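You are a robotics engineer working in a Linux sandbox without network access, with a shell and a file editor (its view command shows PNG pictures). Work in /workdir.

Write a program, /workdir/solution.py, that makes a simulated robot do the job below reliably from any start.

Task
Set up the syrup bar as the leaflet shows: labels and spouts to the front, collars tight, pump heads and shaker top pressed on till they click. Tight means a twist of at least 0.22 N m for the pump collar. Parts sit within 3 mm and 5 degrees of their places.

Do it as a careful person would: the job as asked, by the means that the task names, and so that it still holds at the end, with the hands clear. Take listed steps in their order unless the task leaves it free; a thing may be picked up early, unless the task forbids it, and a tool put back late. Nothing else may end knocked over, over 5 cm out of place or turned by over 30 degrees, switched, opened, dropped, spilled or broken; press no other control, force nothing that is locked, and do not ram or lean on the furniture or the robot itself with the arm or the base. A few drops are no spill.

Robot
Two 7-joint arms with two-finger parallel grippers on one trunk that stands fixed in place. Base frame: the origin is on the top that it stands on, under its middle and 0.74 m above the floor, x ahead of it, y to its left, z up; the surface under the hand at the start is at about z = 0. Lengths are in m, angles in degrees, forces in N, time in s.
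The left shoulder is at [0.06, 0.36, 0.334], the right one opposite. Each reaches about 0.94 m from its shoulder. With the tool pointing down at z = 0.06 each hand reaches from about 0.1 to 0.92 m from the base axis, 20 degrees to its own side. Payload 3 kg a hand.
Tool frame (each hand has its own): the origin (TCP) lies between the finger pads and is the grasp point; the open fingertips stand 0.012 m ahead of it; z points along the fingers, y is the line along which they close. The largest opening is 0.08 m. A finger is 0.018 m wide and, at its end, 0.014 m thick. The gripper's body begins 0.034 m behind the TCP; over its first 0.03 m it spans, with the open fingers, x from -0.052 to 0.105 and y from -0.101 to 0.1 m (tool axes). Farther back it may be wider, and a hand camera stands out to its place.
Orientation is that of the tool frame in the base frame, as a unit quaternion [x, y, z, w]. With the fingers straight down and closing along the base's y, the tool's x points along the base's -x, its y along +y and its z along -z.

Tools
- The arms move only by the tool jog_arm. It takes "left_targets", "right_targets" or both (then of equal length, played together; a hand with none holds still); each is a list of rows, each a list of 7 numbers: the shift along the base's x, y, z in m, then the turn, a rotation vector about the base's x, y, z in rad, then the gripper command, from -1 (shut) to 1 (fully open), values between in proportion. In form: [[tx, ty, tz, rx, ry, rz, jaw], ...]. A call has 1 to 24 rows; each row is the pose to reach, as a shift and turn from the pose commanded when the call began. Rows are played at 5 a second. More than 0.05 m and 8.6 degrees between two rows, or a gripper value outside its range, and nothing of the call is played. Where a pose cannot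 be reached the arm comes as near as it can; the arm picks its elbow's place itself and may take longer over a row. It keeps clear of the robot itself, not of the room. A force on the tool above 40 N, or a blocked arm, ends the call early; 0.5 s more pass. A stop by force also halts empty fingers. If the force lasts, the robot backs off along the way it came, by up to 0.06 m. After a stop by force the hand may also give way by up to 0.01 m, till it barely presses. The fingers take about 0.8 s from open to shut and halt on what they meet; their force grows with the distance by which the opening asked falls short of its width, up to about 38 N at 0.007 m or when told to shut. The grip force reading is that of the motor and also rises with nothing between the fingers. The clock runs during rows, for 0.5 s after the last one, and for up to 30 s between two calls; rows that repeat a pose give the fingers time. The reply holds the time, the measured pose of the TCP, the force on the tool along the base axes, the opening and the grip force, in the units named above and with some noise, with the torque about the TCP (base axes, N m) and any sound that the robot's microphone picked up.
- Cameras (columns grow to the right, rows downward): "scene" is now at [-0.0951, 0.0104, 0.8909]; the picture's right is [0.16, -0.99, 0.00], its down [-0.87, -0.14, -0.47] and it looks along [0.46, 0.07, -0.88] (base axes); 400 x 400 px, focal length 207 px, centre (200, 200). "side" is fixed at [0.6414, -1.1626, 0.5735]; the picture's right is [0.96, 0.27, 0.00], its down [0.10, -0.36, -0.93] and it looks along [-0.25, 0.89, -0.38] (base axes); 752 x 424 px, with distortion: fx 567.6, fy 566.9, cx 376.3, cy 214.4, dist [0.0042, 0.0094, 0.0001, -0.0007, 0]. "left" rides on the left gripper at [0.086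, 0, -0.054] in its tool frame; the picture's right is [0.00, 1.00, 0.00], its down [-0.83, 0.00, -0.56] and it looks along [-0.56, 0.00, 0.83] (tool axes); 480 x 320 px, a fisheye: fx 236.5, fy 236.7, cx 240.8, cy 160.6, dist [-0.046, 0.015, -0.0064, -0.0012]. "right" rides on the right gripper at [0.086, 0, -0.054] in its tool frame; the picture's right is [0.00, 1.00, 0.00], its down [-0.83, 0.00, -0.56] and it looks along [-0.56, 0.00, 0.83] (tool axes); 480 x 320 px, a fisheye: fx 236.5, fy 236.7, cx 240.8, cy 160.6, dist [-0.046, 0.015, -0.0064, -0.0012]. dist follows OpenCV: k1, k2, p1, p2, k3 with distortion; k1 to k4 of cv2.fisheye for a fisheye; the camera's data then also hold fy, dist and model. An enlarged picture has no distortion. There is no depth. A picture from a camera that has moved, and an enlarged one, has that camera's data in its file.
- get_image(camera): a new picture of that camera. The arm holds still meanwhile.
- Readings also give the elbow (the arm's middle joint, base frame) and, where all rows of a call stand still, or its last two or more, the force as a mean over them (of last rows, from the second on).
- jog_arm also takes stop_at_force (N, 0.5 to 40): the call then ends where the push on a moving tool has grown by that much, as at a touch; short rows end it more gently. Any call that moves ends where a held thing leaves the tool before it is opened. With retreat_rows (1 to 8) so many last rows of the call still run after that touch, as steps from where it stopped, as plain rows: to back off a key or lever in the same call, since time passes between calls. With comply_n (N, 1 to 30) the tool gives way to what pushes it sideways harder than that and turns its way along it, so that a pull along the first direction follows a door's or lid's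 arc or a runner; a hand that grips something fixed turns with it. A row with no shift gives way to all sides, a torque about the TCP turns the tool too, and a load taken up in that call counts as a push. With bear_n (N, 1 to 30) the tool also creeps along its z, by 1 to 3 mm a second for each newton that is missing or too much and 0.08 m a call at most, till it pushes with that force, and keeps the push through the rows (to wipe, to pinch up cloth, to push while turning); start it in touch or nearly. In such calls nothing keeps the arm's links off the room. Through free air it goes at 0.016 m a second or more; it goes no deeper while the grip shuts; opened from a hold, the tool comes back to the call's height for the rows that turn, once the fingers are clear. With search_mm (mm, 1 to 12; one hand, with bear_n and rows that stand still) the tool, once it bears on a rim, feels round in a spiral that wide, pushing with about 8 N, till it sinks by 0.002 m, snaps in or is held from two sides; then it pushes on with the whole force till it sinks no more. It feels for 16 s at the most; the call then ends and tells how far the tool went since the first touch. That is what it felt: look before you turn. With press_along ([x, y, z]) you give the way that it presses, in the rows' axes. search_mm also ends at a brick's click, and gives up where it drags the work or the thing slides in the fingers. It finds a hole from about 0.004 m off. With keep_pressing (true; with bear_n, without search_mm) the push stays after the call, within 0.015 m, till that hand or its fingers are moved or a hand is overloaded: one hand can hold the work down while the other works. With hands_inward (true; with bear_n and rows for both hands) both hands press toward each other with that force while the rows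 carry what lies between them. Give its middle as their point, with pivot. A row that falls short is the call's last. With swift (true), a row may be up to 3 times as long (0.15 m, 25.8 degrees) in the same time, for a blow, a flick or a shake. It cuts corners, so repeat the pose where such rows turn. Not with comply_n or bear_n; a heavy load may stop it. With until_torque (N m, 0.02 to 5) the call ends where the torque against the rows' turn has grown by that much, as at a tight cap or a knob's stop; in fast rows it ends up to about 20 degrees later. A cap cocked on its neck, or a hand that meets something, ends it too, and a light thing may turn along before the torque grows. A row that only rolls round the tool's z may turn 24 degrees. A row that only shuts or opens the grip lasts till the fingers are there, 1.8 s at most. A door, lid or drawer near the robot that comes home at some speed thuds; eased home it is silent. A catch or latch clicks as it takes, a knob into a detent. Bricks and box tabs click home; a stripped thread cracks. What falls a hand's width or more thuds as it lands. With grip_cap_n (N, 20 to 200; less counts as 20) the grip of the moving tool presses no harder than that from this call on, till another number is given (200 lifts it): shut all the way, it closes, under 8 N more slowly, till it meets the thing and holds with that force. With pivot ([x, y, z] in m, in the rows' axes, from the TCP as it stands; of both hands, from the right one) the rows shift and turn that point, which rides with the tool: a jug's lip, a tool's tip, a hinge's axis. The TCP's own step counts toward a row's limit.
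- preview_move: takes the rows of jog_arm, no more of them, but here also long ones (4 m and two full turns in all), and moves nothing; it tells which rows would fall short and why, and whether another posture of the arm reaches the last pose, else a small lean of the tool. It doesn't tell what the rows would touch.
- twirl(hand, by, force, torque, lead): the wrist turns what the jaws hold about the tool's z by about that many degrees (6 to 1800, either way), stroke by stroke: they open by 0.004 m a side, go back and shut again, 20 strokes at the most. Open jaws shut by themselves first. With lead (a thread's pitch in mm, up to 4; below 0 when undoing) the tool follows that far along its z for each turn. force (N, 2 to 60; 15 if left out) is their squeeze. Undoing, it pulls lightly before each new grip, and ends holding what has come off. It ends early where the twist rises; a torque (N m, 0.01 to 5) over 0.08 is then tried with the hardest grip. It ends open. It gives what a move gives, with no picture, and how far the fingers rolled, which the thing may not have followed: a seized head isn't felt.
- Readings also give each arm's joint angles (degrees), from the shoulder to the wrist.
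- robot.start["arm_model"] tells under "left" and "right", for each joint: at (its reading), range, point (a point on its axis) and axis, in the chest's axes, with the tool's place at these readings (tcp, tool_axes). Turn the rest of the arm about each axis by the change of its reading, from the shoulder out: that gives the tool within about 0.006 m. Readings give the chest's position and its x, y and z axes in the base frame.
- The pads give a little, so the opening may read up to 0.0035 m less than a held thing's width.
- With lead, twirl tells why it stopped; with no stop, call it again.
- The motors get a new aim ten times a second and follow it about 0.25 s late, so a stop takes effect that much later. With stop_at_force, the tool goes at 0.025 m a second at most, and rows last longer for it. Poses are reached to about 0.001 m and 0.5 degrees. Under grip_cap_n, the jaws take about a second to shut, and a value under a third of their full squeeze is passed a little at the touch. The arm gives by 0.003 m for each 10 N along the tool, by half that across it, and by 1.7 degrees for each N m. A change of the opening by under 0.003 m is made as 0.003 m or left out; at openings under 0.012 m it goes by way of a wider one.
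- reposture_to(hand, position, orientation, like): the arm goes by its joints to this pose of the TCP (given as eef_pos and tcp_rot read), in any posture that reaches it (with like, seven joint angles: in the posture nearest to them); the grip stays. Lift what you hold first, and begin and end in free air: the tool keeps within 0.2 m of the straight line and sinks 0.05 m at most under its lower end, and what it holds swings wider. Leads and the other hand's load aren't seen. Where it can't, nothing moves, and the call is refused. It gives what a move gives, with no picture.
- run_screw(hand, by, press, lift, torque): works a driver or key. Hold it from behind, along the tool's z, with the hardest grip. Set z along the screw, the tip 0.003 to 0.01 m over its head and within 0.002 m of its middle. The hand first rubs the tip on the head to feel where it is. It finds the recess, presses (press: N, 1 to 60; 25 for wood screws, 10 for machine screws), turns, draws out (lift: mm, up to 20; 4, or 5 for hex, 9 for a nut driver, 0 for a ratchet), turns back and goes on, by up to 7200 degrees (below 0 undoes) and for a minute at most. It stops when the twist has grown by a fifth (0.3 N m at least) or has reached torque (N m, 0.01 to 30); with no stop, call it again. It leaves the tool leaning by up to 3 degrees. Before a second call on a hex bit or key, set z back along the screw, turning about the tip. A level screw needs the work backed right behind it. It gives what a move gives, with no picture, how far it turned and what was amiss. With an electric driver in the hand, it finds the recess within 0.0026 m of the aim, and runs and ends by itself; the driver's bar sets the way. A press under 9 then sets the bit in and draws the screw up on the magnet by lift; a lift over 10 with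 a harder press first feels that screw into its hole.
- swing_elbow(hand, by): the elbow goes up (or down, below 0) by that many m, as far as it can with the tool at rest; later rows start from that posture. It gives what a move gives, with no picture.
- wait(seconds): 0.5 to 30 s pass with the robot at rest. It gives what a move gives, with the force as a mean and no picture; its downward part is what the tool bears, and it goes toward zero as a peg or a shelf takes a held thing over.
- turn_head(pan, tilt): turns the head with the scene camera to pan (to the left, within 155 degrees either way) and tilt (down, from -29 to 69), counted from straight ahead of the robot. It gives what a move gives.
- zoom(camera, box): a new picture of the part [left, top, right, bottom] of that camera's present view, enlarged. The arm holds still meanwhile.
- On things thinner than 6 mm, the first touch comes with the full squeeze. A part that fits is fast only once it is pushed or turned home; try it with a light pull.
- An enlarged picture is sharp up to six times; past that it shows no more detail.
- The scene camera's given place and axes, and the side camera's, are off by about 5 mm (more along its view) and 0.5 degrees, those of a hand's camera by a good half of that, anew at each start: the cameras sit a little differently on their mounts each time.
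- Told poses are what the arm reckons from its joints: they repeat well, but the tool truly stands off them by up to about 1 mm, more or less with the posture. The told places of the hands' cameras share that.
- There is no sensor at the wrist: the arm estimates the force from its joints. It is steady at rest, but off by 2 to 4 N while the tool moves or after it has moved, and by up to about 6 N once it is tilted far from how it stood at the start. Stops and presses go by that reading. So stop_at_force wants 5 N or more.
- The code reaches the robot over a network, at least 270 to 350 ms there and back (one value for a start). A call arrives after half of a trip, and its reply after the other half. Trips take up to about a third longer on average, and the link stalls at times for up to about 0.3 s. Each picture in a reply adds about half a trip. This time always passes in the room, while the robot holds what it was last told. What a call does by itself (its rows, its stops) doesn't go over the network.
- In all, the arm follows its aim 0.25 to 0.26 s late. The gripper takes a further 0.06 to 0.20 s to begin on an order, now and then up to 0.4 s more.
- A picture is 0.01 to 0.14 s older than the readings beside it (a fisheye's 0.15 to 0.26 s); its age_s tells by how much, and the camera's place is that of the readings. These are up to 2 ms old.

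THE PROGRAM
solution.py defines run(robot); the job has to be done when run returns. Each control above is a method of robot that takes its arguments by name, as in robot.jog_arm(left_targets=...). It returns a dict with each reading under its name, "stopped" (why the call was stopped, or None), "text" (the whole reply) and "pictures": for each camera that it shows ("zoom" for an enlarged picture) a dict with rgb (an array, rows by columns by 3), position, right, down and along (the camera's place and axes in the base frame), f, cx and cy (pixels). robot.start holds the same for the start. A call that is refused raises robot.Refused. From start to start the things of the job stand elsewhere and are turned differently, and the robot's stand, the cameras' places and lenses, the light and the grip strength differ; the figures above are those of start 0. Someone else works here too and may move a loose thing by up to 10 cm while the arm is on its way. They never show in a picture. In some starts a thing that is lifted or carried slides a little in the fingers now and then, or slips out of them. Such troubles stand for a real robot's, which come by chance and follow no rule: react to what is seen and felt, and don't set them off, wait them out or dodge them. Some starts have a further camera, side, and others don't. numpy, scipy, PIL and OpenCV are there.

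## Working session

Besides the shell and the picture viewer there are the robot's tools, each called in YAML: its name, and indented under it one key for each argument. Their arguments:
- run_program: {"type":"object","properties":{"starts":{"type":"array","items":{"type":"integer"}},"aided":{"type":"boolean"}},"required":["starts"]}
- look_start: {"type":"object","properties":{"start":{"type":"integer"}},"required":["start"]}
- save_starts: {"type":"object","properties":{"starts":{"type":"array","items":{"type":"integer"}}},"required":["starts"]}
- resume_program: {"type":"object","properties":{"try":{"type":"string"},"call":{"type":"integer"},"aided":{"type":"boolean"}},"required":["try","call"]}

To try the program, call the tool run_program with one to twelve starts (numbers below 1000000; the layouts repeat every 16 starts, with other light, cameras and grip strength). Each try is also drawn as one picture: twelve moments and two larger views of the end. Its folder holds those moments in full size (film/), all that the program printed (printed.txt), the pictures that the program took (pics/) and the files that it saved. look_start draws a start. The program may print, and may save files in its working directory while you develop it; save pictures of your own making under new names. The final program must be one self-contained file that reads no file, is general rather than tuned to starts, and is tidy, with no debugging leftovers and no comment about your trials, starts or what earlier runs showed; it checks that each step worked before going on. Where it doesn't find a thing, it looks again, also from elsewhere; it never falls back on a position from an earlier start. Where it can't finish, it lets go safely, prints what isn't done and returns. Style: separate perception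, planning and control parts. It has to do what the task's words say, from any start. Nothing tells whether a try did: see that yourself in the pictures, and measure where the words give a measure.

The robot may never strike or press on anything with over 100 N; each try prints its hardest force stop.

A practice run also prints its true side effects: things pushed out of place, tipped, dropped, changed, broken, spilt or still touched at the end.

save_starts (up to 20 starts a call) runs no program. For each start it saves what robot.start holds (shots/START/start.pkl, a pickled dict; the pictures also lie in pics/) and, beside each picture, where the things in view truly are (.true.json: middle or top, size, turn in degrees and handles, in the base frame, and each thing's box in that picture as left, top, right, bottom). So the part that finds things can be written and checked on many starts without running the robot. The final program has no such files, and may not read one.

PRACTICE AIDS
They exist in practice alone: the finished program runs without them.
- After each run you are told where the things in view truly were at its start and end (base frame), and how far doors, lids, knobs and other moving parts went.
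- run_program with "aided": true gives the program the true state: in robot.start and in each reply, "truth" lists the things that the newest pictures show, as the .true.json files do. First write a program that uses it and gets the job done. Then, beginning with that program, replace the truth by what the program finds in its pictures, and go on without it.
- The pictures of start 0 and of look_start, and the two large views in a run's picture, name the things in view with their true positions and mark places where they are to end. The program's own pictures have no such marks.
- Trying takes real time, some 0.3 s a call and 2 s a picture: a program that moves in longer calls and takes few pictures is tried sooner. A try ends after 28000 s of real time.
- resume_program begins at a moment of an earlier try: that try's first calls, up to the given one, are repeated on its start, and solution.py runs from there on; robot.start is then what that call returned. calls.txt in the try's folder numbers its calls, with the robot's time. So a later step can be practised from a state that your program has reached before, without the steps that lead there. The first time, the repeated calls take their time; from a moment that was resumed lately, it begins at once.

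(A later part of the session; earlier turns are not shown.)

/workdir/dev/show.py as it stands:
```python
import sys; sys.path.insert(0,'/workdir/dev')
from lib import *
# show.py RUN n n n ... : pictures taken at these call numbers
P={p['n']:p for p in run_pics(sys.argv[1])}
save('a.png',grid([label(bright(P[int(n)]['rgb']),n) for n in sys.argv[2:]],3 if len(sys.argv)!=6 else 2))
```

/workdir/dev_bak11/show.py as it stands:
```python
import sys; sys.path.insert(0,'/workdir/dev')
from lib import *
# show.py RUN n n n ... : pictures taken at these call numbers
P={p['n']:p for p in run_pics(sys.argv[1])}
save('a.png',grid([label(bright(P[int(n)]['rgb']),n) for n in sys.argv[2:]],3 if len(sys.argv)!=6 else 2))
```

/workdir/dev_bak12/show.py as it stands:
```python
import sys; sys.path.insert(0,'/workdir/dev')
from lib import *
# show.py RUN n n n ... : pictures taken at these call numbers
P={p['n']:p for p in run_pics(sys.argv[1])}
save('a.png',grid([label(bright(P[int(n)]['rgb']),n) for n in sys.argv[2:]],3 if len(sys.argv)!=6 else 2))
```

```bash
cd /workdir; cat dev/p2a_fit.py
```

```text
# ======================================================================================================
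# Perception, part 1: pictures, and poses measured from the edges in them
# ======================================================================================================

CAMERA_ON_TOOL = pose((0.086, 0, -0.054), np.array([[0, -0.8272, -0.5619], [1, 0, 0], [0, -0.5619, 0.8272]]))
RESTING = np.array([0.02, 0.02, 0.0002, 0.001, 0.001, 0.5])
UNCALIBRATED = np.array([0.02, 0.02, 0.004, 0.005, 0.005, 0.5])
HELD_FIRM = np.array([0.001, 0.001, 0.0004, 0.005, 0.002, 0.03])
SLID = np.array([0.002, 0.001, 0.003, 0.005, 0.003, 0.05])
SWUNG = np.array([0.002, 0.001, 0.003, 0.01, 0.06, 0.1])


def twist(values):
    return pose(values[:3], Rotation.from_rotvec(values[3:]).as_matrix())


def sample(image, uv):
    flat = np.asarray(uv, np.float32).reshape(-1, 2)
    padded = np.resize(flat, (max(1, -(-len(flat) // 1024)), 1024, 2))
    values = cv2.remap(image, padded, None, cv2.INTER_LINEAR, borderMode=cv2.BORDER_REPLICATE)
    return values.reshape((-1,) + image.shape[2:])[:len(flat)].reshape(np.shape(uv)[:-1] + image.shape[2:])


def hidden(points, eye, solids, slack=0.0003):
    """Which points have one of the solids between them and the eye."""
    result = np.zeros(len(points), bool)
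    if not len(solids):
        return result
    centres = np.array([solid.frame[:3, 3] for solid in solids]) - eye
    sizes = np.linalg.norm([np.add(solid.half, (solid.radius, 0, 0)) for solid in solids], axis=1)
    grazed = (centres ** 2).sum(1)[:, None] - (centres @ unit(points - eye).T) ** 2 < sizes[:, None] ** 2
    for k in np.flatnonzero(grazed.any(1)):
        solid, back, chosen = solids[k], inverse(solids[k].frame), grazed[k] & ~result
        start = apply(back, points[chosen])
        ray = apply(back, eye) - start + 1e-9
        half = np.array(solid.half) + [solid.radius, solid.radius, 0] - slack
        a, b = (-half - start) / ray, (half - start) / ray
        enter, leave = np.minimum(a, b).max(1), np.maximum(a, b).min(1)
        if solid.radius:
            square = (ray[:, :2] ** 2).sum(1)
            middle = -(start[:, :2] * ray[:, :2]).sum(1) / square
            reach = middle ** 2 - ((start[:, :2] ** 2).sum(1) - half[0] ** 2) / square
            enter = np.maximum(enter, middle - np.sqrt(np.maximum(reach, 0)))
            leave = np.minimum(leave, middle + np.sqrt(np.maximum(reach, 0)))
        result[chosen] = np.maximum(enter, 0) < np.minimum(leave, 1)
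    return result


@dataclass
class Tones:
    """The smoothed logarithm of a picture's colours, with the size of its slope's noise."""
    image: np.ndarray
    noise: float
    blur: float

    @cached_property
    def edges(self):
        """For each pixel, twice the direction across an edge, as a vector that is as long as the edge is clear."""
        xx, yy, xy = np.zeros((3,) + self.image.shape[:2], np.float32)
        for channel in range(3):
            gx, gy = (cv2.Sobel(self.image[..., channel], cv2.CV_32F, *order, scale=1 / 8) for order in ((1, 0), (0, 1)))
            xx += gx * gx
            yy += gy * gy
            xy += gx * gy
        window = 2 * int(self.blur + 0.5) + 1
        scale = cv2.dilate(xx + yy, np.ones((window, window))) + np.float32(2.5 * self.noise) ** 2
        return np.dstack([(xx - yy) / scale, 2 * xy / scale])


class Picture:
    """A picture with its camera. `mount` corrects the told pose; `blockers` are solids that may hide things."""

    def __init__(self, data, camera, mount=np.eye(4), blockers=()):
        self.rgb, self.camera, self.blockers = data["rgb"], camera, list(blockers)
        axes = Rotation.from_matrix(np.column_stack([data["right"], data["down"], data["along"]])).as_matrix()
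        self.told = pose(data["position"], axes)
        self.pose = self.told @ mount
        self.focal = np.array([data["f"], data.get("fy", data["f"])])
        self.centre = np.array([data["cx"], data["cy"]]) - (0.5 if camera == "scene" else 0.0)
        self.fisheye = data["dist"] if data.get("model") == "fisheye" else None
        self.size = np.array(self.rgb.shape[1::-1])
        self.logarithm = np.log(self.rgb + np.float32(0.15 * np.percentile(self.rgb[::4, ::4], 75) + 2))
        self._tones = {}

    @property
    def eye(self):
        return self.pose[:3, 3]

    def project(self, points):
        local = (points - self.eye) @ self.pose[:3, :3]
        if self.fisheye is None:
            return local[..., :2] / np.maximum(local[..., 2:], 1e-4) * self.focal + self.centre
        radius = np.linalg.norm(local[..., :2], axis=-1, keepdims=True) + 1e-12
        angle = np.minimum(np.arctan2(radius, local[..., 2:]), 1.4)
        bent = angle * np.polyval(np.r_[self.fisheye[::-1], 1], angle ** 2)
        return local[..., :2] / radius * bent * self.focal + self.centre

    def shows(self, uv, border=3):
        u, v = np.moveaxis(uv, -1, 0)
        inside = (u > border) & (v > border) & (u < self.size[0] - 1 - border) & (v < self.size[1] - 1 - border)
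        return inside if self.fisheye is None else inside & (np.linalg.norm(uv - self.centre, axis=-1) < 0.48 * self.size[0])

    def grain(self, point):
        """The size of a pixel at this point."""
        return np.linalg.norm(point - self.eye) / self.focal[0]

    def tones(self, blur):
        blur = 2 ** (round(2 * np.log2(max(blur, 0.7))) / 2)
        if blur not in self._tones:
            image = cv2.GaussianBlur(self.logarithm, (0, 0), blur)
            noise = np.median(np.linalg.norm(np.diff(image[::5], axis=1), axis=-1)) + 0.004 / blur
            self._tones[blur] = Tones(image, noise, blur)
        return self._tones[blur]


class Outline:
    """The edge points of a shape at pose T that a picture shows, or with `whole` all that face its camera."""

    def __init__(self, shape, T, picture, whole=False):
        eye = apply(inverse(T), picture.eye)
        rows = np.vstack(shape.edges(eye))
        keep = ~hidden(rows[:, :3], eye, shape.opaque) & (np.abs((unit(rows[:, :3] - eye) * rows[:, 3:]).sum(1)) < 0.96)
        if not whole:
            points = apply(T, rows[keep, :3])
            keep[keep] = picture.shows(picture.project(points)) & ~hidden(points, picture.eye, picture.blockers)
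        self.picture, self.index, self.local = picture, np.flatnonzero(keep), rows[keep]
        self.place(T)

    def place(self, T):
        self.points = apply(T, self.local[:, :3])
        self.uv = self.picture.project(self.points)
        self.along = unit(self.picture.project(self.points + 1e-5 * self.local[:, 3:] @ T[:3, :3].T) - self.uv)
        self.across = self.along[:, ::-1] * [1, -1]

    def match(self, reach):
        """For each point: how far off the likeliest edge within `reach` lies, how sure that is, and
        the direction in space in which that distance is counted."""
        picture = self.picture
        slopes = np.stack([((picture.project(self.points + 1e-5 * axis) - self.uv) * self.across).sum(1) / 1e-5
                           for axis in np.eye(3)], 1)
        scale = np.linalg.norm(slopes, axis=1)
        pixels = max(reach * np.median(scale), 1.3)
        blur = max(pixels / 5, 0.8)
        tones = picture.tones(blur)
        steps = np.arange(-pixels - 1.5 * blur, pixels + 1.6 * blur, blur / 2)
        steps -= steps.mean()
        strip = (self.uv[:, None, None] + steps[:, None, None] * self.across[:, None, None]
                 + blur * np.array([-3, -1, 1, 3])[:, None] * self.along[:, None, None])
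        slope = np.gradient(sample(tones.image, strip), blur / 2, axis=1)
        strength = np.linalg.norm(slope.mean(2), axis=-1)
        ragged = slope.var(2).sum(-1)[:, 1:-1]
        before, here, after = strength[:, :-2], strength[:, 1:-1], strength[:, 2:]
        offsets = steps[1:-1] + blur / 4 * np.clip((after - before) / np.maximum(2 * here - before - after, 1e-9), -1, 1)
        clear = np.where((here > before) & (here >= after), here ** 2 / (here ** 2 + (1.5 * tones.noise) ** 2 + 2 * ragged), 0)
        merit = clear * (here / strength.max(1, keepdims=True).clip(1e-9)) ** 0.7 * np.exp(-(offsets / pixels) ** 2)
        best = (np.arange(len(merit)), merit.argmax(1))
        sure = clear[best] * np.clip(1 - (offsets[best] / pixels) ** 2, 0, 1) ** 2
        return offsets[best] / scale, sure, slopes / scale[:, None]


@dataclass
class Fit:
    """A pose with its evidence: the shape's edge points that are in view, the directions across which they were
    looked for in the picture, and how surely each was found there."""
    pose: np.ndarray
    local: np.ndarray = field(default_factory=lambda: np.zeros((0, 3)))
    across: np.ndarray = field(default_factory=lambda: np.zeros((0, 3)))
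    sure: np.ndarray = field(default_factory=lambda: np.zeros(0))

    @property
    def support(self):
        return self.sure.sum() / (len(self.sure) + 4)

    def support_against(self, rival):
        """The support from those edges alone that the rival has elsewhere."""
        gaps = ((apply(rival.pose, self.local) - apply(self.pose, self.local)) * self.across).sum(1)
        weights = np.clip(np.abs(gaps) / 0.001 - 0.3, 0, 1)
        return weights @ self.sure / (weights.sum() + 10)

    def lead_over(self, rival):
        return self.support_against(rival) - rival.support_against(self)


def levers(points, directions, frame):
    """How a distance along each direction grows with a twist of the points in `frame`."""
    return np.hstack([directions @ frame[:3, :3], np.cross(points - frame[:3, 3], directions) @ frame[:3, :3]])


def refine(shape, T, picture, freedom=RESTING, reach=0.002, axes=None):
    """Draws the shape's edges onto those in the picture. `freedom` is how far the pose is likely to be
    from T, as shifts and turns in the frame `axes`."""
    axes = T if axes is None else axes
    fit, state = Fit(T), np.zeros(6)
    finest = max(0.0004, 1.3 * picture.grain(T[:3, 3]))
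    for window in np.r_[np.geomspace(max(reach, finest), finest, 6), finest, finest]:
        outline = Outline(shape, fit.pose, picture)
        if len(outline.points) < 6:
            break
        offsets, sure, directions = outline.match(window)
        J = levers(outline.points, directions, shifted(axes, axes[:3, :3] @ state[:3]))
        weight = sure * min(1, 100 / len(sure)) / (0.6 * window) ** 2
        state = state + np.linalg.solve(np.diag(freedom ** -2.0) + J.T @ (J * weight[:, None]), J.T @ (weight * offsets) - state / freedom ** 2)
        fit = Fit(axes @ twist(state) @ inverse(axes) @ T, outline.local[:, :3], directions, sure)
    return fit


def search(shape, guesses, shifts, picture, step, keep=3):
    """The poses among all guesses, each moved by all shifts, whose edges lie best on the picture's."""
    edges = picture.tones(0.7 * step / picture.grain(guesses[0][:3, 3])).edges
    scores = np.zeros((len(guesses), len(shifts)))
    for k, T in enumerate(guesses):
        outline = Outline(shape, T, picture)
        every = len(outline.points) // 120 + 1
        points, (nx, ny) = outline.points[::every], outline.across[::every].T
        uv = picture.project(points + shifts[:, None])
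        seen = picture.shows(uv)
        agreement = np.einsum("spk,kp->sp", sample(edges, uv), [nx * nx - ny * ny, 2 * nx * ny])
        scores[k] = (agreement * seen).sum(1) / (seen.sum(1) + 10)
    found = []
    for _ in range(keep):
        k, i = np.unravel_index(scores.argmax(), scores.shape)
        found.append(shifted(guesses[k], shifts[i]))
        near = [j for j, T in enumerate(guesses) if np.linalg.norm(rotation_between(T, guesses[k])) < 15 * DEG]
        scores[np.ix_(near, np.linalg.norm(shifts - shifts[i], axis=1) < 2.5 * step)] = -1
    return found


def grid_of(step, *spans):
    """Shifts within an ellipse whose half axes are the given vectors."""
    counts = [max(1, int(round(np.linalg.norm(v) / step))) for v in spans]
    t = np.stack(np.meshgrid(*[np.linspace(-1, 1, 2 * n + 1) for n in counts]), -1).reshape(-1, len(spans))
    return t[np.linalg.norm(t, axis=1) < 1.1] @ np.array(spans)


def locate(shape, T, picture, radius, swing=0.0, freedom=RESTING):
    """The best fit of an upright shape within `radius` of T (one number, or one each along its x and y), and turned
    by up to `swing` from it."""
    radii = np.broadcast_to(radius, 2)
    step = max(radii.min() / 14, 0.0007, 0.8 * picture.grain(T[:3, 3]))
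    swing = min(swing, shape.symmetry / 2)
    count = int(np.ceil(swing * shape.radius / (2 * step)))
    guesses = [T @ upright(0, 0, 0, yaw) for yaw in np.linspace(-swing, swing, 2 * count + 1) * (count > 0)]
    if freedom[2] > 0.002:
        guesses = [shifted(G, depth * picture.pose[:3, 2]) for G in guesses for depth in freedom[2] * np.linspace(-2, 2, 7)]
    starts = search(shape, guesses, grid_of(step, *(T[:3, :2] * radii).T), picture, step)
    return max((refine(shape, start, picture, freedom, 2 * step) for start in starts), key=lambda fit: fit.support)


def in_line_with(T, before):
    """The pose T, shifted along its x to where it was before. A view along the trough does not tell that shift well."""
    return T @ pose(((inverse(T) @ before)[0, 3], 0, 0))


def locate_trough(T, picture, radius, swing):
    """The long edges outweigh the ends, so these get a search of their own where the view is from the side."""
    fit = locate(TROUGH, T, picture, radius, swing)
    if abs(picture.pose[:3, 0] @ T[:3, 0]) > 0.7:
        return locate(TROUGH, fit.pose, picture, (1.5 * radius, 0.003))
    return replace(fit, pose=in_line_with(fit.pose, T))


def shows_turn(shape, T, picture):
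    """Whether the picture can tell how the shape is turned about its axis: a turn of a degree has to move its edges."""
    outline = Outline(shape, T, picture)
    shifts = picture.project(apply(T @ upright(0, 0, 0, DEG), outline.local[:, :3])) - outline.uv
    return np.linalg.norm((shifts * outline.across).sum(1)) * picture.grain(T[:3, 3]) > 0.001


def locate_head(T, picture, radius, swing):
    """The round body outweighs the spout, so that gets a search of its own all round, unless it is out of sight."""
    if not shows_turn(HEAD, T, picture):
        return locate(HEAD, T, picture, radius, 0.0, np.r_[RESTING[:5], 0.001])
    fit = locate(HEAD, T, picture, radius, swing)
    turned = locate(HEAD, fit.pose, picture, 0.0007, np.pi)
    return turned if turned.lead_over(fit) > 0.2 else fit


def relocate(shape, T, picture, radius, swing):
    """The fit of a thing that was last seen at T. A pose known to a few millimetres gives way only to a clearly better one."""
    if shape in (TROUGH, HEAD):
        return (locate_trough if shape is TROUGH else locate_head)(T, picture, radius, swing)
    fit, kept = locate(shape, T, picture, radius, swing), refine(shape, T, picture)
    return fit if radius > 0.005 or max(fit.lead_over(kept), fit.support - kept.support) > 0.16 else kept


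def locate_in_hand(shape, T, tool, picture, jolted):
    """The fit of a shape that was held at T. Where that fits clearly better, it is taken to have slid down between
    the pads and rolled there or, if it was `jolted`, to have swung. A head rolls easily in any case."""
    rolls = {HEAD: 18, **{flask: 9 for flask in FLASKS}}.get(shape, 0) if shows_turn(shape, T, picture) else 0
    rolled = [T @ upright(0, 0, 0, yaw * DEG) for yaw in range(-rolls, rolls + 1, 2)]
    nudges = grid_of(0.0007, 0.0014 * tool[:3, 0], 0.0014 * tool[:3, 1])
    starts = [T] + search(shape, rolled if jolted or shape is HEAD else [T], nudges, picture, 0.0007, 1)
    firm = max((refine(shape, start, picture, HELD_FIRM, 0.0012, tool) for start in starts), key=lambda fit: fit.support)
    count = int(np.linalg.norm(T[:3, 3] - tool[:3, 3]) / 0.015 + shape.radius / 0.02) + 1
    pitches = np.linspace(-9, 9, 2 * count + 1) * DEG if jolted else [0.0]
    guesses = [tool @ pose(rotation=turn("y", pitch)) @ inverse(tool) @ G for pitch in pitches for G in [firm.pose] + rolled[::2] * (rolls > 0)]
    down = unit(np.cross(np.cross(UP, tool[:3, 1]), tool[:3, 1]))
    shifts = grid_of(0.0008, 0.003 * np.cross(down, tool[:3, 1]), 0.013 * down) + 0.007 * down
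    starts = [firm.pose] + search(shape, guesses, shifts, picture, 0.0008, 5)
    fits = [refine(shape, start, picture, SWUNG if jolted else SLID, 0.0015, tool) for start in starts]
    slid = max(fits, key=lambda fit: fit.support)
    fit = slid if slid.lead_over(firm) > 0.2 and slid.support > firm.support + 0.04 else firm
    return replace(fit, pose=in_line_with(fit.pose, T)) if shape is TROUGH else fit


def calibrate(shape, pictures, seen_at, known=None):
    """Fits a resting shape's pose, unless it is `known`, together with the error of the camera's mount, starting
    from where each picture by itself shows it. Returns the pose and the mount."""
    spread = np.r_[RESTING if known is None else [0.0003] * 6, [0.003] * 3, [0.006] * 3]
    state = np.zeros(12)
    T = upright(*seen_at[0][:2, 3], 0, yaw_of(seen_at[0])) if known is None else known
    in_camera = [inverse(picture.pose) @ seen for picture, seen in zip(pictures, seen_at)]
    for round_, window in enumerate((0.001, 0.001, 0.001, 0.001, 0.001, 0.0008, 0.0008)):
        normal, pull = np.diag(spread ** -2.0), -state / spread ** 2
        for picture, seen in zip(pictures, in_camera):
            picture.pose = picture.told @ twist(state[6:])
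            joint = T @ twist(state[:6])
            outline = Outline(shape, picture.pose @ seen if round_ < 4 else joint, picture)
            offsets, sure, directions = outline.match(window)
            offsets = offsets + ((outline.points - apply(joint, outline.local[:, :3])) * directions).sum(1)
            J = np.hstack([levers(outline.points, directions, joint), -levers(outline.points, directions, picture.pose)])
            weight = sure * min(1, 30 / len(sure)) / 0.0007 ** 2 / (1 + (round_ > 1) * (offsets / 0.001) ** 2)
            normal, pull = normal + J.T @ (J * weight[:, None]), pull + J.T @ (weight * offsets)
        state = state + np.linalg.solve(normal, pull)
    return T @ twist(state[:6]), twist(state[6:])
```

```bash
cd /workdir; cat dev/p4_move.py; sed -n 1,190p dev/p3b_grasp.py
```

```text
# ======================================================================================================
# Control, part 1: moves and pictures
# ======================================================================================================

GIVE = 0.0006


class Refusal(Trouble):
    """The robot would not make a move, and stands as it stood."""


class Body:
    """The arms and grippers, with their latest readings, the poses and openings last asked of them, and what was heard."""

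    def __init__(self, robot):
        self.robot, self.readings = robot, robot.start
        self.arms = {hand: Arm(hand, robot.start["arm_model"][hand]) for hand in HANDS}
        self.jaws = {hand: 0.08 for hand in HANDS}
        self.aims = {hand: self.tool(hand) for hand in HANDS}
        self.sounds = []

    def call(self, name, **arguments):
        try:
            reply = getattr(self.robot, name)(**arguments)
        except self.robot.Refused as refusal:
            raise Refusal(f"{name} was refused: {refusal}") from None
        if "left_eef_pos" in reply:
            self.readings = reply
        self.sounds += [line for line in reply["text"].splitlines() if line.startswith("heard")]
        return reply

    def tool(self, hand):
        return pose(self.readings[hand + "_eef_pos"], Rotation.from_quat(self.readings[hand + "_tcp_rot"]).as_matrix())

    def posture(self, hand):
        return self.arms[hand].from_readings(self.readings[hand + "_joint angles"])

    def is_at(self, hand, posture):
        return (np.abs(self.posture(hand) - posture).max() < 15 * DEG
                and np.abs(self.tool(hand) - self.arms[hand].tool(posture)).max() < 0.02)

    def width(self, hand):
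        return self.readings[hand + "_width"]

    def jog(self, hand, steps, **options):
        """Plays rows of shifts and turns, with the jaws as they were last told."""
        rows = [[*map(float, step), self.jaws[hand] / 0.04 - 1] for step in steps]
        reply = self.call("jog_arm", **{hand + "_targets": rows}, **options)
        aim, last = self.aims[hand], np.array(rows[-1])
        aim = pose(aim[:3, 3] + last[:3], Rotation.from_rotvec(last[3:6]).as_matrix() @ aim[:3, :3])
        strayed = reply["stopped"] or "bear_n" in options or np.linalg.norm(aim[:3, 3] - self.tool(hand)[:3, 3]) > 0.003
        self.aims[hand] = self.tool(hand) if strayed else aim
        return reply

    def move(self, hand, T, stride=0.02, **options):
        """Goes straight to T in rows no longer than `stride`. Returns whether it got there unhindered."""
        aim = self.aims[hand]
        change = np.r_[T[:3, 3] - aim[:3, 3], rotation_between(aim, T)]
        count = min(24, int(max(np.linalg.norm(change[:3]) / stride, np.linalg.norm(change[3:]) / (7.7 * DEG))) + 1)
        reply = self.jog(hand, np.arange(1, count + 1)[:, None] / count * change, **options)
        return not reply["stopped"] and np.linalg.norm(T[:3, 3] - self.tool(hand)[:3, 3]) < 0.008

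    def glide(self, hand, T, stride=0.02, **options):
        """Goes straight to T through what ought to be free air."""
        if not self.move(hand, T, stride, **options):
            raise Trouble("the hand did not get through")

    def settle(self, hand, T, tolerance=0.0004, angle=0.5 * DEG):
        """Corrects what is left between the tool and T. The joints stick a little, so it goes by halves."""
        for _ in range(5):
            here = self.tool(hand)
            error = np.r_[T[:3, 3] - here[:3, 3], rotation_between(here, T)]
            if np.linalg.norm(error[:3] * [1, 1, 0.4]) < tolerance and np.linalg.norm(error[3:]) < angle:
                return
            self.jog(hand, [0.6 * error])

    def push_down(self, hand, travel, force):
        """Goes down slowly by `travel` and by what the arm then gives, or till it presses with the force."""
        self.move(hand, raised(self.aims[hand], -travel - 0.003 - GIVE * force), 0.002, stop_at_force=force)

    def feel_for_hole(self, hand, force=12):
        self.jog(hand, np.zeros((3, 6)), bear_n=force, search_mm=4, press_along=[0, 0, -1])

    def twirl(self, hand, **arguments):
        reply = self.call("twirl", hand=hand, **arguments)
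        self.aims[hand], self.jaws[hand] = self.tool(hand), self.width(hand)
        return reply

    def heard(self, *sounds):
        return any(sound in line for line in self.sounds for sound in sounds)

    def grip(self, hand, opening):
        self.jaws[hand] = opening
        self.jog(hand, np.zeros((1, 6)))

    def reposture(self, hand, q):
        """Moves the joints straight to the posture. Returns whether the robot made that move."""
        arm, T = self.arms[hand], self.arms[hand].tool(q)
        for _ in range(3):
            with suppress(Refusal):
                reply = self.call("reposture_to", hand=hand, position=T[:3, 3].tolist(), like=arm.to_readings(q).tolist(),
                                  orientation=Rotation.from_matrix(T[:3, :3]).as_quat().tolist())
                self.aims[hand] = self.tool(hand) if reply["stopped"] else T
                if reply["stopped"]:
                    raise Trouble(f"the arm stopped on its way: {reply['stopped']}")
                return True
        return False

    def hand_shadow(self, hand):
        """Solids that stand for a hand's palm and fingers in the view of its own camera."""
        solids, inner = [box(span(0, 0.02), span(0, 0.1), (-0.1, -0.034))], self.width(hand) / 2
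        for side in (-1, 1):
            solids += [box(span(0, 0.0095), sorted((side * inner, side * (inner + 0.016))), (-0.009, 0.012)),
                       box(span(0, 0.0115), sorted((side * (inner + 0.002), side * (inner + 0.027))), (-0.04, -0.009))]
        return moved(solids, self.tool(hand))

    def shadow(self, camera):
        """Solids that stand for the parts of the robot that may be in a camera's view."""
        arms = [solid for hand in HANDS for solid in arm_shadow(self.arms[hand], self.posture(hand), 5 if hand == camera else 8)]
        return HEAD_POST[:2] + arms + (self.hand_shadow(camera) if camera in HANDS else [])


class Cameras:
    """Takes pictures, with what is known of the cameras' mounts and of what stands in their view."""

    def __init__(self, body, room):
        self.body, self.room = body, room
        self.mounts = {camera: np.eye(4) for camera in (*HANDS, "scene")}
        self.lenses = {camera: Picture(body.readings["pictures"][camera], camera) for camera in self.mounts}

    def picture(self, data, camera, without=()):
        return Picture(data, camera, self.mounts[camera], self.body.shadow(camera) + self.room.blockers(without))

    def zoom(self, camera, low, high):
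        return self.body.call("zoom", camera=camera, box=[int(v) for v in (*low, *high)])["pictures"]["zoom"]

    def overview(self, without=()):
        """The whole table in one picture, put together from enlarged tiles of the scene camera's view."""
        lens = self.lenses["scene"]
        side, middle = int(min(0.47 * lens.focal[0], lens.size[0] / 4)), lens.size // 2
        tiles = [[self.zoom("scene", middle + side * np.array([i, j]), middle + side * np.array([i + 1, j + 1]))
                  for i in range(-2, 2)] for j in (-1, 0)]
        rgb = np.vstack([np.hstack([tile["rgb"] for tile in row]) for row in tiles])
        return self.picture({**tiles[0][0], "rgb": rgb}, "scene", without)

    def closeup(self, hand, points, margin, without=()):
        """An enlarged picture from a hand's camera that shows the points and a margin round them."""
        lens = self.lenses[hand]
        lens.pose = self.body.tool(hand) @ CAMERA_ON_TOOL @ self.mounts[hand]
        uv = lens.project(points)
        pixels = margin * lens.focal[0] / np.linalg.norm(points - lens.eye, axis=1, keepdims=True)
        low, high = (np.clip(corner, (70, 5), lens.size - (70, 5)) for corner in ((uv - pixels).min(0), (uv + pixels).max(0)))
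        spare = np.maximum(60 - (high - low), 0) / 2
        return self.picture(self.zoom(hand, np.maximum(low - spare, 0), np.minimum(high + spare, lens.size)), hand, without)


# ======================================================================================================
# Planning, part 2: the room, the places of the parts, and which hand takes what and how
# ======================================================================================================

STANDOFF, MOST_TILT, ELBOW_ROOM = 0.07, 67 * DEG, 0.16
SPINS = np.arange(0, 360, 30) * DEG
TILTS = tuple(np.radians([0, -15, 15, -30, 27, -45]))
PARKS = {hand: [np.array([swing, -10, 0, -50, 0, 60, 0]) * DEG for swing in swings]
         for hand, swings in (("left", (-25, -30, 15, 0)), ("right", (0, 35, -15)))}


@dataclass(eq=False)
class Thing:
    """`signs` tells for the faces of a flask seen so far how much each looks like its label; `carrier` is the thing
    that this one sits in or on. One that `fell` may lie any way up."""
    shape: Shape
    pose: np.ndarray
    signs: dict = field(default_factory=dict)
    carrier: "Thing" = None
    put_by: bool = False
    placed: bool = False
    fell: bool = False

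    @property
    def bottom(self):
        """The lowest thing of the pile that this one is in."""
        return self.carrier.bottom if self.carrier else self


class Room:
    """The table's area between the walls, the things on it, those that are not where they were, and the height up
    to which unknown things may stand."""

    def __init__(self):
        self.area, self.things, self.lost, self.unknown_height = WHOLE_AREA.copy(), [], [], 0.0

    def bulk(self, without=()):
        return [solid for thing in self.things if thing not in without for solid in moved(thing.shape.bulk, thing.pose)]

    def blockers(self, without=()):
        return [solid for thing in self.things if thing not in without for solid in moved(thing.shape.opaque, thing.pose)]

    def solids(self, without=()):
        far, left = self.area[:, 1]
        return [box((-1, 2), (-2, 2), (-1, self.unknown_height)), box((far, 2), (-2, 2), (-1, 3)),
                box((-1, 2), (left, 2), (-1, 3))] + self.bulk(without)

    def all(self, shape):
        return [thing for thing in self.things if thing.shape.kind is shape]

    def has_room_for(self, shape, T):
        return ((apply(T, shape.points)[:, :2] < self.area[:, 1] - 0.005).all()
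                and distances(self.bulk(), T[:3, 3] + 0.01 * UP).min() > min(shape.radius, 0.014))

    def pile(self, thing):
        """The thing with all that it carries."""
        return [thing] + [part for rider in self.things + self.lost if rider.carrier is thing for part in self.pile(rider)]

    def move(self, thing, T):
        change = T @ inverse(thing.pose)
        for part in self.pile(thing):
            part.pose = change @ part.pose

    def lose(self, thing):
        pile = self.pile(thing)
        self.lost += [part for part in pile if part in self.things]
        self.things = [part for part in self.things if part not in pile]

    def add(self, shape, T):
        """Enters a thing that has been found; a lost one comes back with what it carried."""
        thing = next((thing for thing in self.lost if thing.shape.kind is shape.kind), None)
        if thing is None:
            thing = Thing(shape, T)
            self.things += [thing] + [Thing(PUMP, T @ upright(x, 0, RACKED_Z), carrier=thing) for x in RACK_HOLES if shape is RACK]
            return thing
        if shape is RACK and T[:3, 0] @ thing.pose[:3, 0] < 0:
            T = T @ upright(0, 0, 0, np.pi)
        self.move(thing, T)
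        thing.shape = shape
        self.things += self.pile(thing)
        self.lost = [part for part in self.lost if part not in self.things]
        return thing


@dataclass(eq=False)
class Site:
    """The place of a part: `seat` in the frame of the part at the site `base`. It meets that part `entry` above its
    seat, a light push brings it down to `rest`, and both are measured with it held at each of the heights `looks`.
    A part is `fast` once it has clicked or is tight."""
    name: str
    shape: Shape
    base: "Site" = None
    seat: tuple = (0, 0, 0)
    entry: float = 0.0
    looks: tuple = ()
    rest: float = 0.0
    thing: Thing = None
    fast: bool = False
    done: bool = False

    @property
    def stand(self):
        return self.base.stand if self.base else self.thing

    @property
    def pose(self):
        return upright(*apply(self.base.thing.pose, self.seat), yaw_of(self.stand.pose))

    def take(self, thing):
        self.thing, thing.carrier, thing.placed = thing, self.base.thing, True

    def vacate(self):
        self.thing.carrier, self.thing.placed, self.thing.fell = None, False, True
        self.thing, self.fast, self.done = None, False, False

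    def twist(self, thing):
        """By how much the part has to be turned to face the front."""
        return wrap(yaw_of(self.pose) - yaw_of(thing.pose))

    @property
    def caught(self):
        """The height below which the part can't be standing on the rim, even if it has slid in the fingers."""
        return max(self.rest + 0.002, self.entry - 0.008)

    @property
    def targets(self):
        """The poses that are right for the part."""
        return turned_poses([self.pose]) if HOLDS[self.shape].round else [self.pose]


def leaflet_steps(stand):
    """The sites in the order of the leaflet."""
    base = Site("stand", STAND, thing=stand)
    trough = Site("drip trough", TROUGH, base, (TROUGH_X, TROUGH_Y, FLOOR_Z), 0.006, (0.035, 0.01))
    flasks = [Site(shape.name, shape, base, (x, POCKET_Y, FLOOR_Z), 0.028, (0.058, 0.033)) for shape, x in zip(FLASKS, POCKET_X)]
    pumps = [Site(f"pump of the {flask.name}", PUMP, flask, (0, 0, 0.019), 0.028, (0.145, 0.048)) for flask in flasks]
    collars = [Site(f"collar of the {pump.base.name}", COLLAR, pump, (0, 0, COLLAR_Z), 0.028, (0.088,), 0.0145) for pump in pumps]
    heads = [Site(f"head of the {pump.base.name}", HEAD, pump, (0, 0, 0.145), 0.011, (0.045,), 0.0075) for pump in pumps]
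    shaker = Site("sprinkle shaker", SHAKER, base, (RING_X, POCKET_Y, FLOOR_Z), 0.02, (0.05,))
    return [trough, *flasks, *pumps, *collars, *heads, shaker, Site("shaker top", TOP, shaker, (0, 0, 0.0575), 0.01, (0.05,), 0.004)]


@dataclass(eq=False)
class Hold:
    """How a shape is gripped. The fingertips reach down to `floor` in its frame, at the place `at`, where it is `width`
    wide; leaning fingers may stay `short` of that place. The hand may have any of the `headings` and `tilts` on it, and
    it is the same after any of the turns `spins`. Jaws that come turned by one of the `skews` turn the thing into line
    as they close. It is clear of its old place after rising by `lift`, and may lean by `max_lean` on its way."""
    floor: float
    width: float
    opening: float
    headings: tuple = (0.0,)
    spins: tuple = tuple(SPINS)
    tilts: tuple = TILTS
    skews: tuple = (0.0,)
    at: tuple = (0.0, 0.0)
    short: float = 0.0
    lift: float = 0.04
    max_lean: float = 50 * DEG

    @property
    def round(self):
        return len(self.spins) > 2

    def fits(self, width):
        """Whether jaws that are shut down to this width hold the thing."""
        return max(self.width / 2, self.width - 0.005) < width < self.width + 0.004

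    def grips(self, tilt):
        """Poses of the tool in the thing's frame."""
        height = self.floor + 0.012 * np.cos(tilt) + 0.009 * abs(np.sin(tilt))
        return [upright(*self.at, height, heading) @ tool_pose((-self.short * np.sign(tilt), 0, 0), 0, tilt) for heading in self.headings]


HOLDS = {
    TROUGH: Hold(0.008, 0.0015, 0.018, (0.0, np.pi), (0.0, np.pi), at=(0.0, -0.0192), lift=0.06),
    PUMP: Hold(0.1195, 0.012, 0.03, lift=0.14),
    COLLAR: Hold(0.003, 0.0368, 0.054, tilts=(0.0,)),
    HEAD: Hold(0.002, 0.028, 0.046, tuple(np.radians([90, -90, 70, 110, -70, -110, 55, 125, -55, -125])), (0.0,)),
    SHAKER: Hold(0.032, 0.044, 0.062, max_lean=12 * DEG),
    TOP: Hold(0.002, 0.0464, 0.064),
    **{flask: Hold(0.116, 0.028, 0.05, tuple(SPINS), (0.0,), lift=0.06, max_lean=10 * DEG) for flask in FLASKS}}

# Holds for things that stand close to the robot's body or to other things. All but the trough's serve only to put them by.
MAKESHIFTS = {
    TROUGH: [replace(HOLDS[TROUGH], at=(x, -0.0192)) for x in (-0.05, 0.05)],
    COLLAR: [replace(HOLDS[COLLAR], tilts=TILTS[1:]), replace(HOLDS[COLLAR], floor=0.0015, tilts=TILTS[4:], short=0.01)],
    HEAD: [Hold(0.004, 0.069, 0.08, (0.0, np.pi), (0.0,), at=(0.0, -0.0205)),
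```

```bash
cd /workdir; dev/ctx 041_start185 '#526' 12 20 2>&1 | cut -c1-220 | head -60; cat dev/ctx; cat dev/chk.py
```

```text
#516 rep l p [0.3356 -0.3831 0.1159] F [0.1 -0.5 0.6] w 0.0268 41.0 dq 0 
#517 rep l p [0.4417 -0.1244 0.3014] F [-0.2 -1.2 0.9] w 0.0268 40.9 dq 1 
#518 rep l p [0.441 -0.1241 0.2405] F [-0.2 0.0 2.3] w 0.0268 41.0 dq 1 
 #519 in hand 0.69 156 [ 0.1 0.4 -0.5] [0. 0. 0.2] ERR [-1.6 -0.6 -0.4] yaw -0.9 tilt 0.2/0 | before ERR [-2. -0.4 -0.9] yaw -0.6 tilt 0.2/0
 #519 measure pump 0.7 213 moved [-1.9 -1.2 0. ] 0.0 ERR [-1. -0.8 0. ] yaw -0.0 tilt 0.0/0
#520 jog l d=[-2.3 -0.9 -0.5] j=-1.00 n=1 p [0.439 -0.1257 0.2407] F [-0.2 0.0 1.1] w 0.0268 41.2 
#521 jog {F8} l d=[ 0. 0. -31.] j=-1.00 n=2 p [0.4389 -0.1258 0.2092] F [-0.5 -0.7 1.2] w 0.0268 40.8 
#522 jog l d=[0.2 0.2 0.1] j=-1.00 n=1 p [0.4391 -0.1257 0.2094] F [-0.1 -0.9 1.5] w 0.0268 41.3 
#523 jog {F7} l d=[ 0. 0. -21.3] j=-1.00 n=11 p [0.4388 -0.1257 0.202] F [-0.4 -2.3 1.3] w 0.0268 41.0 stopped in row 7: FORCE
#524 jog {F22} l d=[ 0. 0. -22.9] j=-1.00 n=12 p [0.4395 -0.1253 0.1961] F [-1.8 -0.8 1.4] w 0.0268 40.5 heard: snap | stopped in row 10: FORCE
#525 jog l d=[0. 0. 0.] j=0.15 n=1 p [0.4395 -0.1253 0.196] F [-1.1 -1.1 0.8] w 0.046 0.1 
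 #526 measure pump head 0.7 135 moved [-0.4 0.3 0.1] 16.2 ERR [-1.5 -6.7 -0.4] yaw 14.9 tilt 0.0/0
#527 jog l d=[0. 0. 0.] j=-1.00 n=1 p [0.4394 -0.1252 0.196] F [-1.2 -0.9 0.9] w 0.0268 41.1 
#528 jog l d=[0.1 0. 0. ] r16.5 j=-1.00 n=3 p [0.4396 -0.1254 0.1963] F [-1.1 -0.6 0.7] w 0.0268 41.3 
#529 jog l d=[0. 0. 0.] j=0.15 n=1 p [0.4396 -0.1255 0.1963] F [-1.2 -1.3 0.5] w 0.046 0.1 
 #530 measure pump head 0.65 132 moved [-0. 0.5 0.3] 4.1 ERR [-2.9 -7.8 -0.2] yaw 19.5 tilt 0.0/0
#531 jog l d=[0. 0. 0.] j=-1.00 n=1 p [0.4396 -0.1253 0.1962] F [-1.2 -0.8 0.6] w 0.0268 41.6 
#532 jog l d=[-0. 0. 0.] r4.1 j=-1.00 n=1 p [0.4396 -0.1254 0.1963] F [-1.8 -1.2 0.5] w 0.0268 41.4 
#533 jog l d=[0. 0. 0.] j=0.15 n=1 p [0.4396 -0.1254 0.1962] F [-1.2 -1.9 0.5] w 0.046 0.1 
 #534 measure pump head 0.61 133 moved [-0.6 -0. 0.4] -5.9 ERR [-4.2 -5.2 -0.1] yaw 13.5 tilt 0.0/0
#535 jog l d=[0. 0. 0.] j=-1.00 n=1 p [0.4396 -0.1253 0.1962] F [-1.4 -1.3 0.6] w 0.0268 40.9 
#536 jog l d=[0. 0.1 0. ] r5.9 j=-1.00 n=1 p [0.4393 -0.125 0.1961] F [-1.5 -0.7 0.1] w 0.0268 40.7 
#537 jog l d=[0. 0. 0.] j=0.15 n=1 p [0.4394 -0.125 0.1961] F [-0.9 -1.4 0.0] w 0.046 0.1 
#538 jog l d=[18.1 0.4 67.6] j=0.15 n=4 p [0.4577 -0.1248 0.2637] F [-0.7 -0.1 0.3] w 0.046 0.1 
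#539 rep l p [0.4629 -0.0828 0.3441] F [-0.9 -1.3 1.2] w 0.046 0.1 dq 6 
 #540 measure pump head 0.77 223 moved [ 1.8 -0.3 -0.1] -13.8 ERR [-0.7 -0.7 -0.6] yaw -0.5 tilt 0.0/0
#541 rep l p [0.4403 -0.1254 0.2635] F [-1.6 0.1 1.9] w 0.046 0.0 dq 1 
#542 jog l d=[0. 0. 0.] j=0.15 n=1 p [0.4403 -0.1254 0.2638] F [-1.6 0.2 1.9] w 0.046 0.0 
#!/bin/bash
# ctx RUN PATTERN before after
n=$(grep -n -- "$2" /workdir/runs/$1/log.txt | head -${K:-1} | tail -1 | cut -d: -f1); sed -n "$((n-$3)),$((n+$4))p" /workdir/runs/$1/log.txt | grep -v "zoom {" | sed -E "s/ T \[[^]]*\]//; s/ q \[[^]]*\]//; s/the force on the tool changed.*/FORCE/; s/ t [0-9.]+ p/ p/; s/'//g; s/,//g; s/ +/ /g; s/jog_arm/jog/; s/reposture_to/rep/; s/stop_at_force: /F/; s/ press_along: \[0 0 -1\]//; s/ \((left|right) hand\)//" | cut -c1-${W:-200}
# chk.py RUNPREFIX : verdict per start, and v/a.png with the end views
import sys,glob,re,pickle,os,collections; sys.path.insert(0,'/workdir/dev')
from lib import *
ims=[]
for d in sorted(glob.glob(f'/workdir/runs/{sys.argv[1]}_start*'),key=lambda d:int(d.split('start')[1])):
    L=open(d+'/log.txt').read().split('\n'); s=d.split('start')[1]; out=[]
    if os.path.exists(d+'/end.png'): ims.append(label(bright(cv2.imread(d+'/end.png')[...,::-1].copy()),s))
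    tr=pickle.load(open(d+'/end.pkl','rb')) if os.path.exists(d+'/end.pkl') else []
    st=[t for t in tr if t['name']=='syrup stand']; worst=[0,0]
    for t in tr if st else []:
        a=np.radians(st[0]['yaw']); R=np.array([[np.cos(a),np.sin(a)],[-np.sin(a),np.cos(a)]]); p=np.r_[R@(np.array(t['centre'][:2])-st[0]['centre'][:2]),t['centre'][2]]*1000
        n=t['name']; X=np.array([-152,-76,0,76]); fl=[k for k,f in enumerate(('cake','choc','rasp','mint')) if n.startswith(f)]; x=X[fl[0]] if fl else X[np.abs(X-p[0]).argmin()]
        want={'drip trough':(-38,-33.5,26),'pump':(x,25.5,113),'pump collar':(x,25.5,147),'pump head':(x,5,190.5),'sprinkle shaker':(152,25.5,50),'shaker top':(152,25.5,82)}.get(n,(x,25.5,83.5) if fl else None)
        if want is None: continue
        e=np.linalg.norm(p-want); y=abs((t['yaw']-st[0]['yaw']+180)%360-180) if fl or n=='pump head' else abs((t['yaw']-st[0]['yaw']+90)%180-90) if 'trough' in n else 0
        worst=[max(worst[0],e),max(worst[1],y)]
        if e>2.7 or y>3.5 or t['tilt']>2: out.append(f"OFF {n} {(p-want).round(1)} {y:.0f}deg tilt {t['tilt']}")
    snaps=sum('snap' in l or 'click' in l for l in L if l.startswith('#')); tight=sum('torque asked for' in l for l in L)
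    tt=[float(m[1]) for l in L for m in [re.search(r' t (\d+\.\d) p',l)] if m]
    c=collections.Counter(l[3:] for l in L if l.startswith('!!'))
    bad=[f"#{m[1]} {m[2].split(' 0.')[0][-14:]} {max(np.abs(e)):.1f}" for l in L for m in [re.search(r'#(\d+) (in hand|measure.*?) \d.*?ERR \[(.*?)\]',l)] if m for e in [np.array(m[3].split(),float)] if np.abs(e).max()>4]
    print(s,f'{tt[-1]:.0f}s worst {worst[0]:.1f}mm {worst[1]:.0f}deg snaps {snaps} tight {tight}','thuds',sum('thud' in l for l in L),'spiral',sum('search_mm' in l for l in L),'|','; '.join(k+(f' x{v}' if v>1 else '') for k,v in c.items())[:600],*out,'| bad fits' if bad else '',*bad[:5])
save('a.png',grid(ims,4))
```

```bash
cd /workdir; export OMP_NUM_THREADS=1 OPENBLAS_NUM_THREADS=1; python3 dev/show.py 041_start185 519 526 530 534 540; dev/lg 041_start185 541 570 | cut -c1-200; cat dev/fitlib.py
```

```text
#542 jog l d=[0. 0. 0.] j=0.15 n=1 p [0.4403 -0.1254 0.2638] F [-1.6 0.2 1.9] w 0.046 0.0 
 #543 measure pump head 0.7 232 moved [0.7 0.6 0.1] 0.3 ERR [-0.1 -0.2 -0.5] yaw -0.2 tilt 0.0/0
#544 jog l d=[0.7 0.6 -20. ] j=0.15 n=2 p [0.4411 -0.125 0.2441] F [-1.7 0.1 1.5] w 0.046 0.0 
#545 jog {F10} l d=[0. 0. -50.] j=0.15 n=3 p [0.4412 -0.125 0.1942] F [-1.0 0.4 1.6] w 0.046 0.0 
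 #546 measure pump head 0.65 200 moved [0.6 -0. 0.2] 0.1 ERR [0.5 -0.3 -0.4] yaw -0.1 tilt 0.0/0
#547 jog l d=[0.5 0.2 -0.1] j=0.15 n=1 p [0.4414 -0.1249 0.1946] F [-1.2 0.3 0.9] w 0.046 0.0 
#548 jog l d=[0.4 0.1 -0.4] j=0.15 n=1 p [0.4429 -0.1241 0.1936] F [-0.7 0.1 0.3] w 0.046 0.0 
#549 jog l d=[-0.5 -0.3 0.2] j=0.15 n=1 p [0.4414 -0.1243 0.1933] F [-0.5 0.0 0.9] w 0.046 0.1 
#550 jog l d=[0.4 -0.2 0.4] j=0.15 n=1 p [0.4425 -0.1246 0.1937] F [-0.7 0.3 0.2] w 0.046 0.1 
 #551 measure pump head 0.66 198 moved [-0.4 -0.3 0.2] -0.1 ERR [0.2 -0.6 -0.4] yaw -0.2 tilt 0.0/0
#552 jog l d=[0. 0. 0.] j=-1.00 n=1 p [0.4421 -0.1251 0.1941] F [-0.7 -0.5 0.1] w 0.0273 41.2 
#553 jog l d=[-0. 0.1 -0. ] r13.6 j=-1.00 n=2 p [0.4422 -0.1249 0.1941] F [-1.4 0.4 0.0] w 0.0273 40.7 
#554 jog l d=[0. 0. 0.] j=0.15 n=1 p [0.4422 -0.1249 0.1941] F [-1.4 -0.1 0.0] w 0.0462 0.1 
 #555 measure pump head 0.63 198 moved [0.6 0.5 0.1] 0.1 ERR [0.8 0.2 -0.4] yaw 0.5 tilt 0.0/0
#556 jog l d=[-0. 0.3 70. ] j=0.15 n=4 p [0.4425 -0.1242 0.2647] F [-1.4 -0.7 -0.2] w 0.0462 0.1 
 #558 measure pump head 0.76 223 moved [-1. -0.3 -0. ] -0.2 ERR [-0.2 -0.1 -0.5] yaw 0.3 tilt 0.0/0
 done head of the mint flask [(mint syrup [0.442 -0.124 0.084] -94.0 0) (pump [0.442 -0.124 0.113] -63.0 0) (pump head [0.421 -0.123 0.191] -95.0 0) (pump collar [0.442 -0.124 0.147] -149.0 0)]
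== sprinkle shaker
CHECKPOINT 558 cpu 231 real 1287
#562 jog r d=[0. 0. 0.] j=0.55 n=1 p [0.3644 0.3989 0.1135] F [-0.1 -1.0 -1.7] w 0.062 0.0 
 #563 measure sprinkle shaker 0.48 301 moved [7.7 7. 0.1] 0.2 ERR [2.3 1.1 0.1] yaw 0.0 tilt 0.0/0
#564 jog r d=[10.3 11.5 -19.3] j=0.55 n=2 p [0.3748 0.411 0.095] F [-0.6 -0.8 -0.8] w 0.062 0.1 
#565 jog {F10} r d=[6.5 11.2 -48.3] j=0.55 n=3 p [0.3808 0.4219 0.0458] F [0.0 -0.8 0.7] w 0.062 0.1 
 #566 measure sprinkle shaker 0.4 267 moved [0.5 0.4 0.3] -0.0 ERR [2.8 1.5 0.3] yaw 0.0 tilt 0.0/0
#567 jog r d=[0.6 0.4 0.1] j=0.55 n=1 p [0.3817 0.423 0.0466] F [-0.6 -0.8 0.1] w 0.062 0.0 
#568 jog r d=[0. 0. 0.] j=-1.00 n=1 p [0.3822 0.4227 0.0463] F [-0.4 -1.0 0.0] w 0.0431 41.3 
#569 jog r d=[0. 0. 40.] j=-1.00 n=3 p [0.382 0.4219 0.0857] F [-0.3 -0.5 -2.9] w 0.0431 41.2 
exec(open('/workdir/dev/offjob.py').read())
sys.path.insert(0,'/workdir/dev'); from lib import *
_src=open('/workdir/dev/off.py').read(); exec(_src[_src.index('def overlay'):])
CEN = {'stand': (0, 0, .022), 'drip trough': (0, 0, .01), 'pump': (0, 0, .078), 'pump collar': (0, 0, .0085), 'pump head': (0, -.0205, .0105), 'sprinkle shaker': (0, 0, .034), 'shaker top': (0, 0, .008)}
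def fits(run, pick=lambda f: True):
    F=[f for f in pickle.load(open(f'/workdir/runs/{run}/fits.pkl','rb')) if pick(f)]
    meta=pickle.load(open(f'/workdir/runs/{run}/pics.pkl','rb'))
    files=[f for f in sorted(glob.glob(f'/workdir/runs/{run}/pics/*zoom.png'),key=lambda f:int(f.split('/')[-1].split('_')[0])) if not f.split('/')[-1].startswith('000_')][-len(meta):]
    byn={m['n']:f for m,f in zip(meta,files)}
    for f in F:
        p=Picture(load_pic(byn[f['n']]),f['camera'],blockers=[Solid(*b) for b in f['blockers']]); p.pose=f['eye']; f['pic']=p; f['S']=_SHAPES[f['shape']]; f['run']=run
    return F
def err(f,T):
    t=f['truth']
    return (apply(T,CEN.get(f['shape'],(0,0,.0675)))-t['centre'])*1000 if t else np.full(3,np.nan)
```

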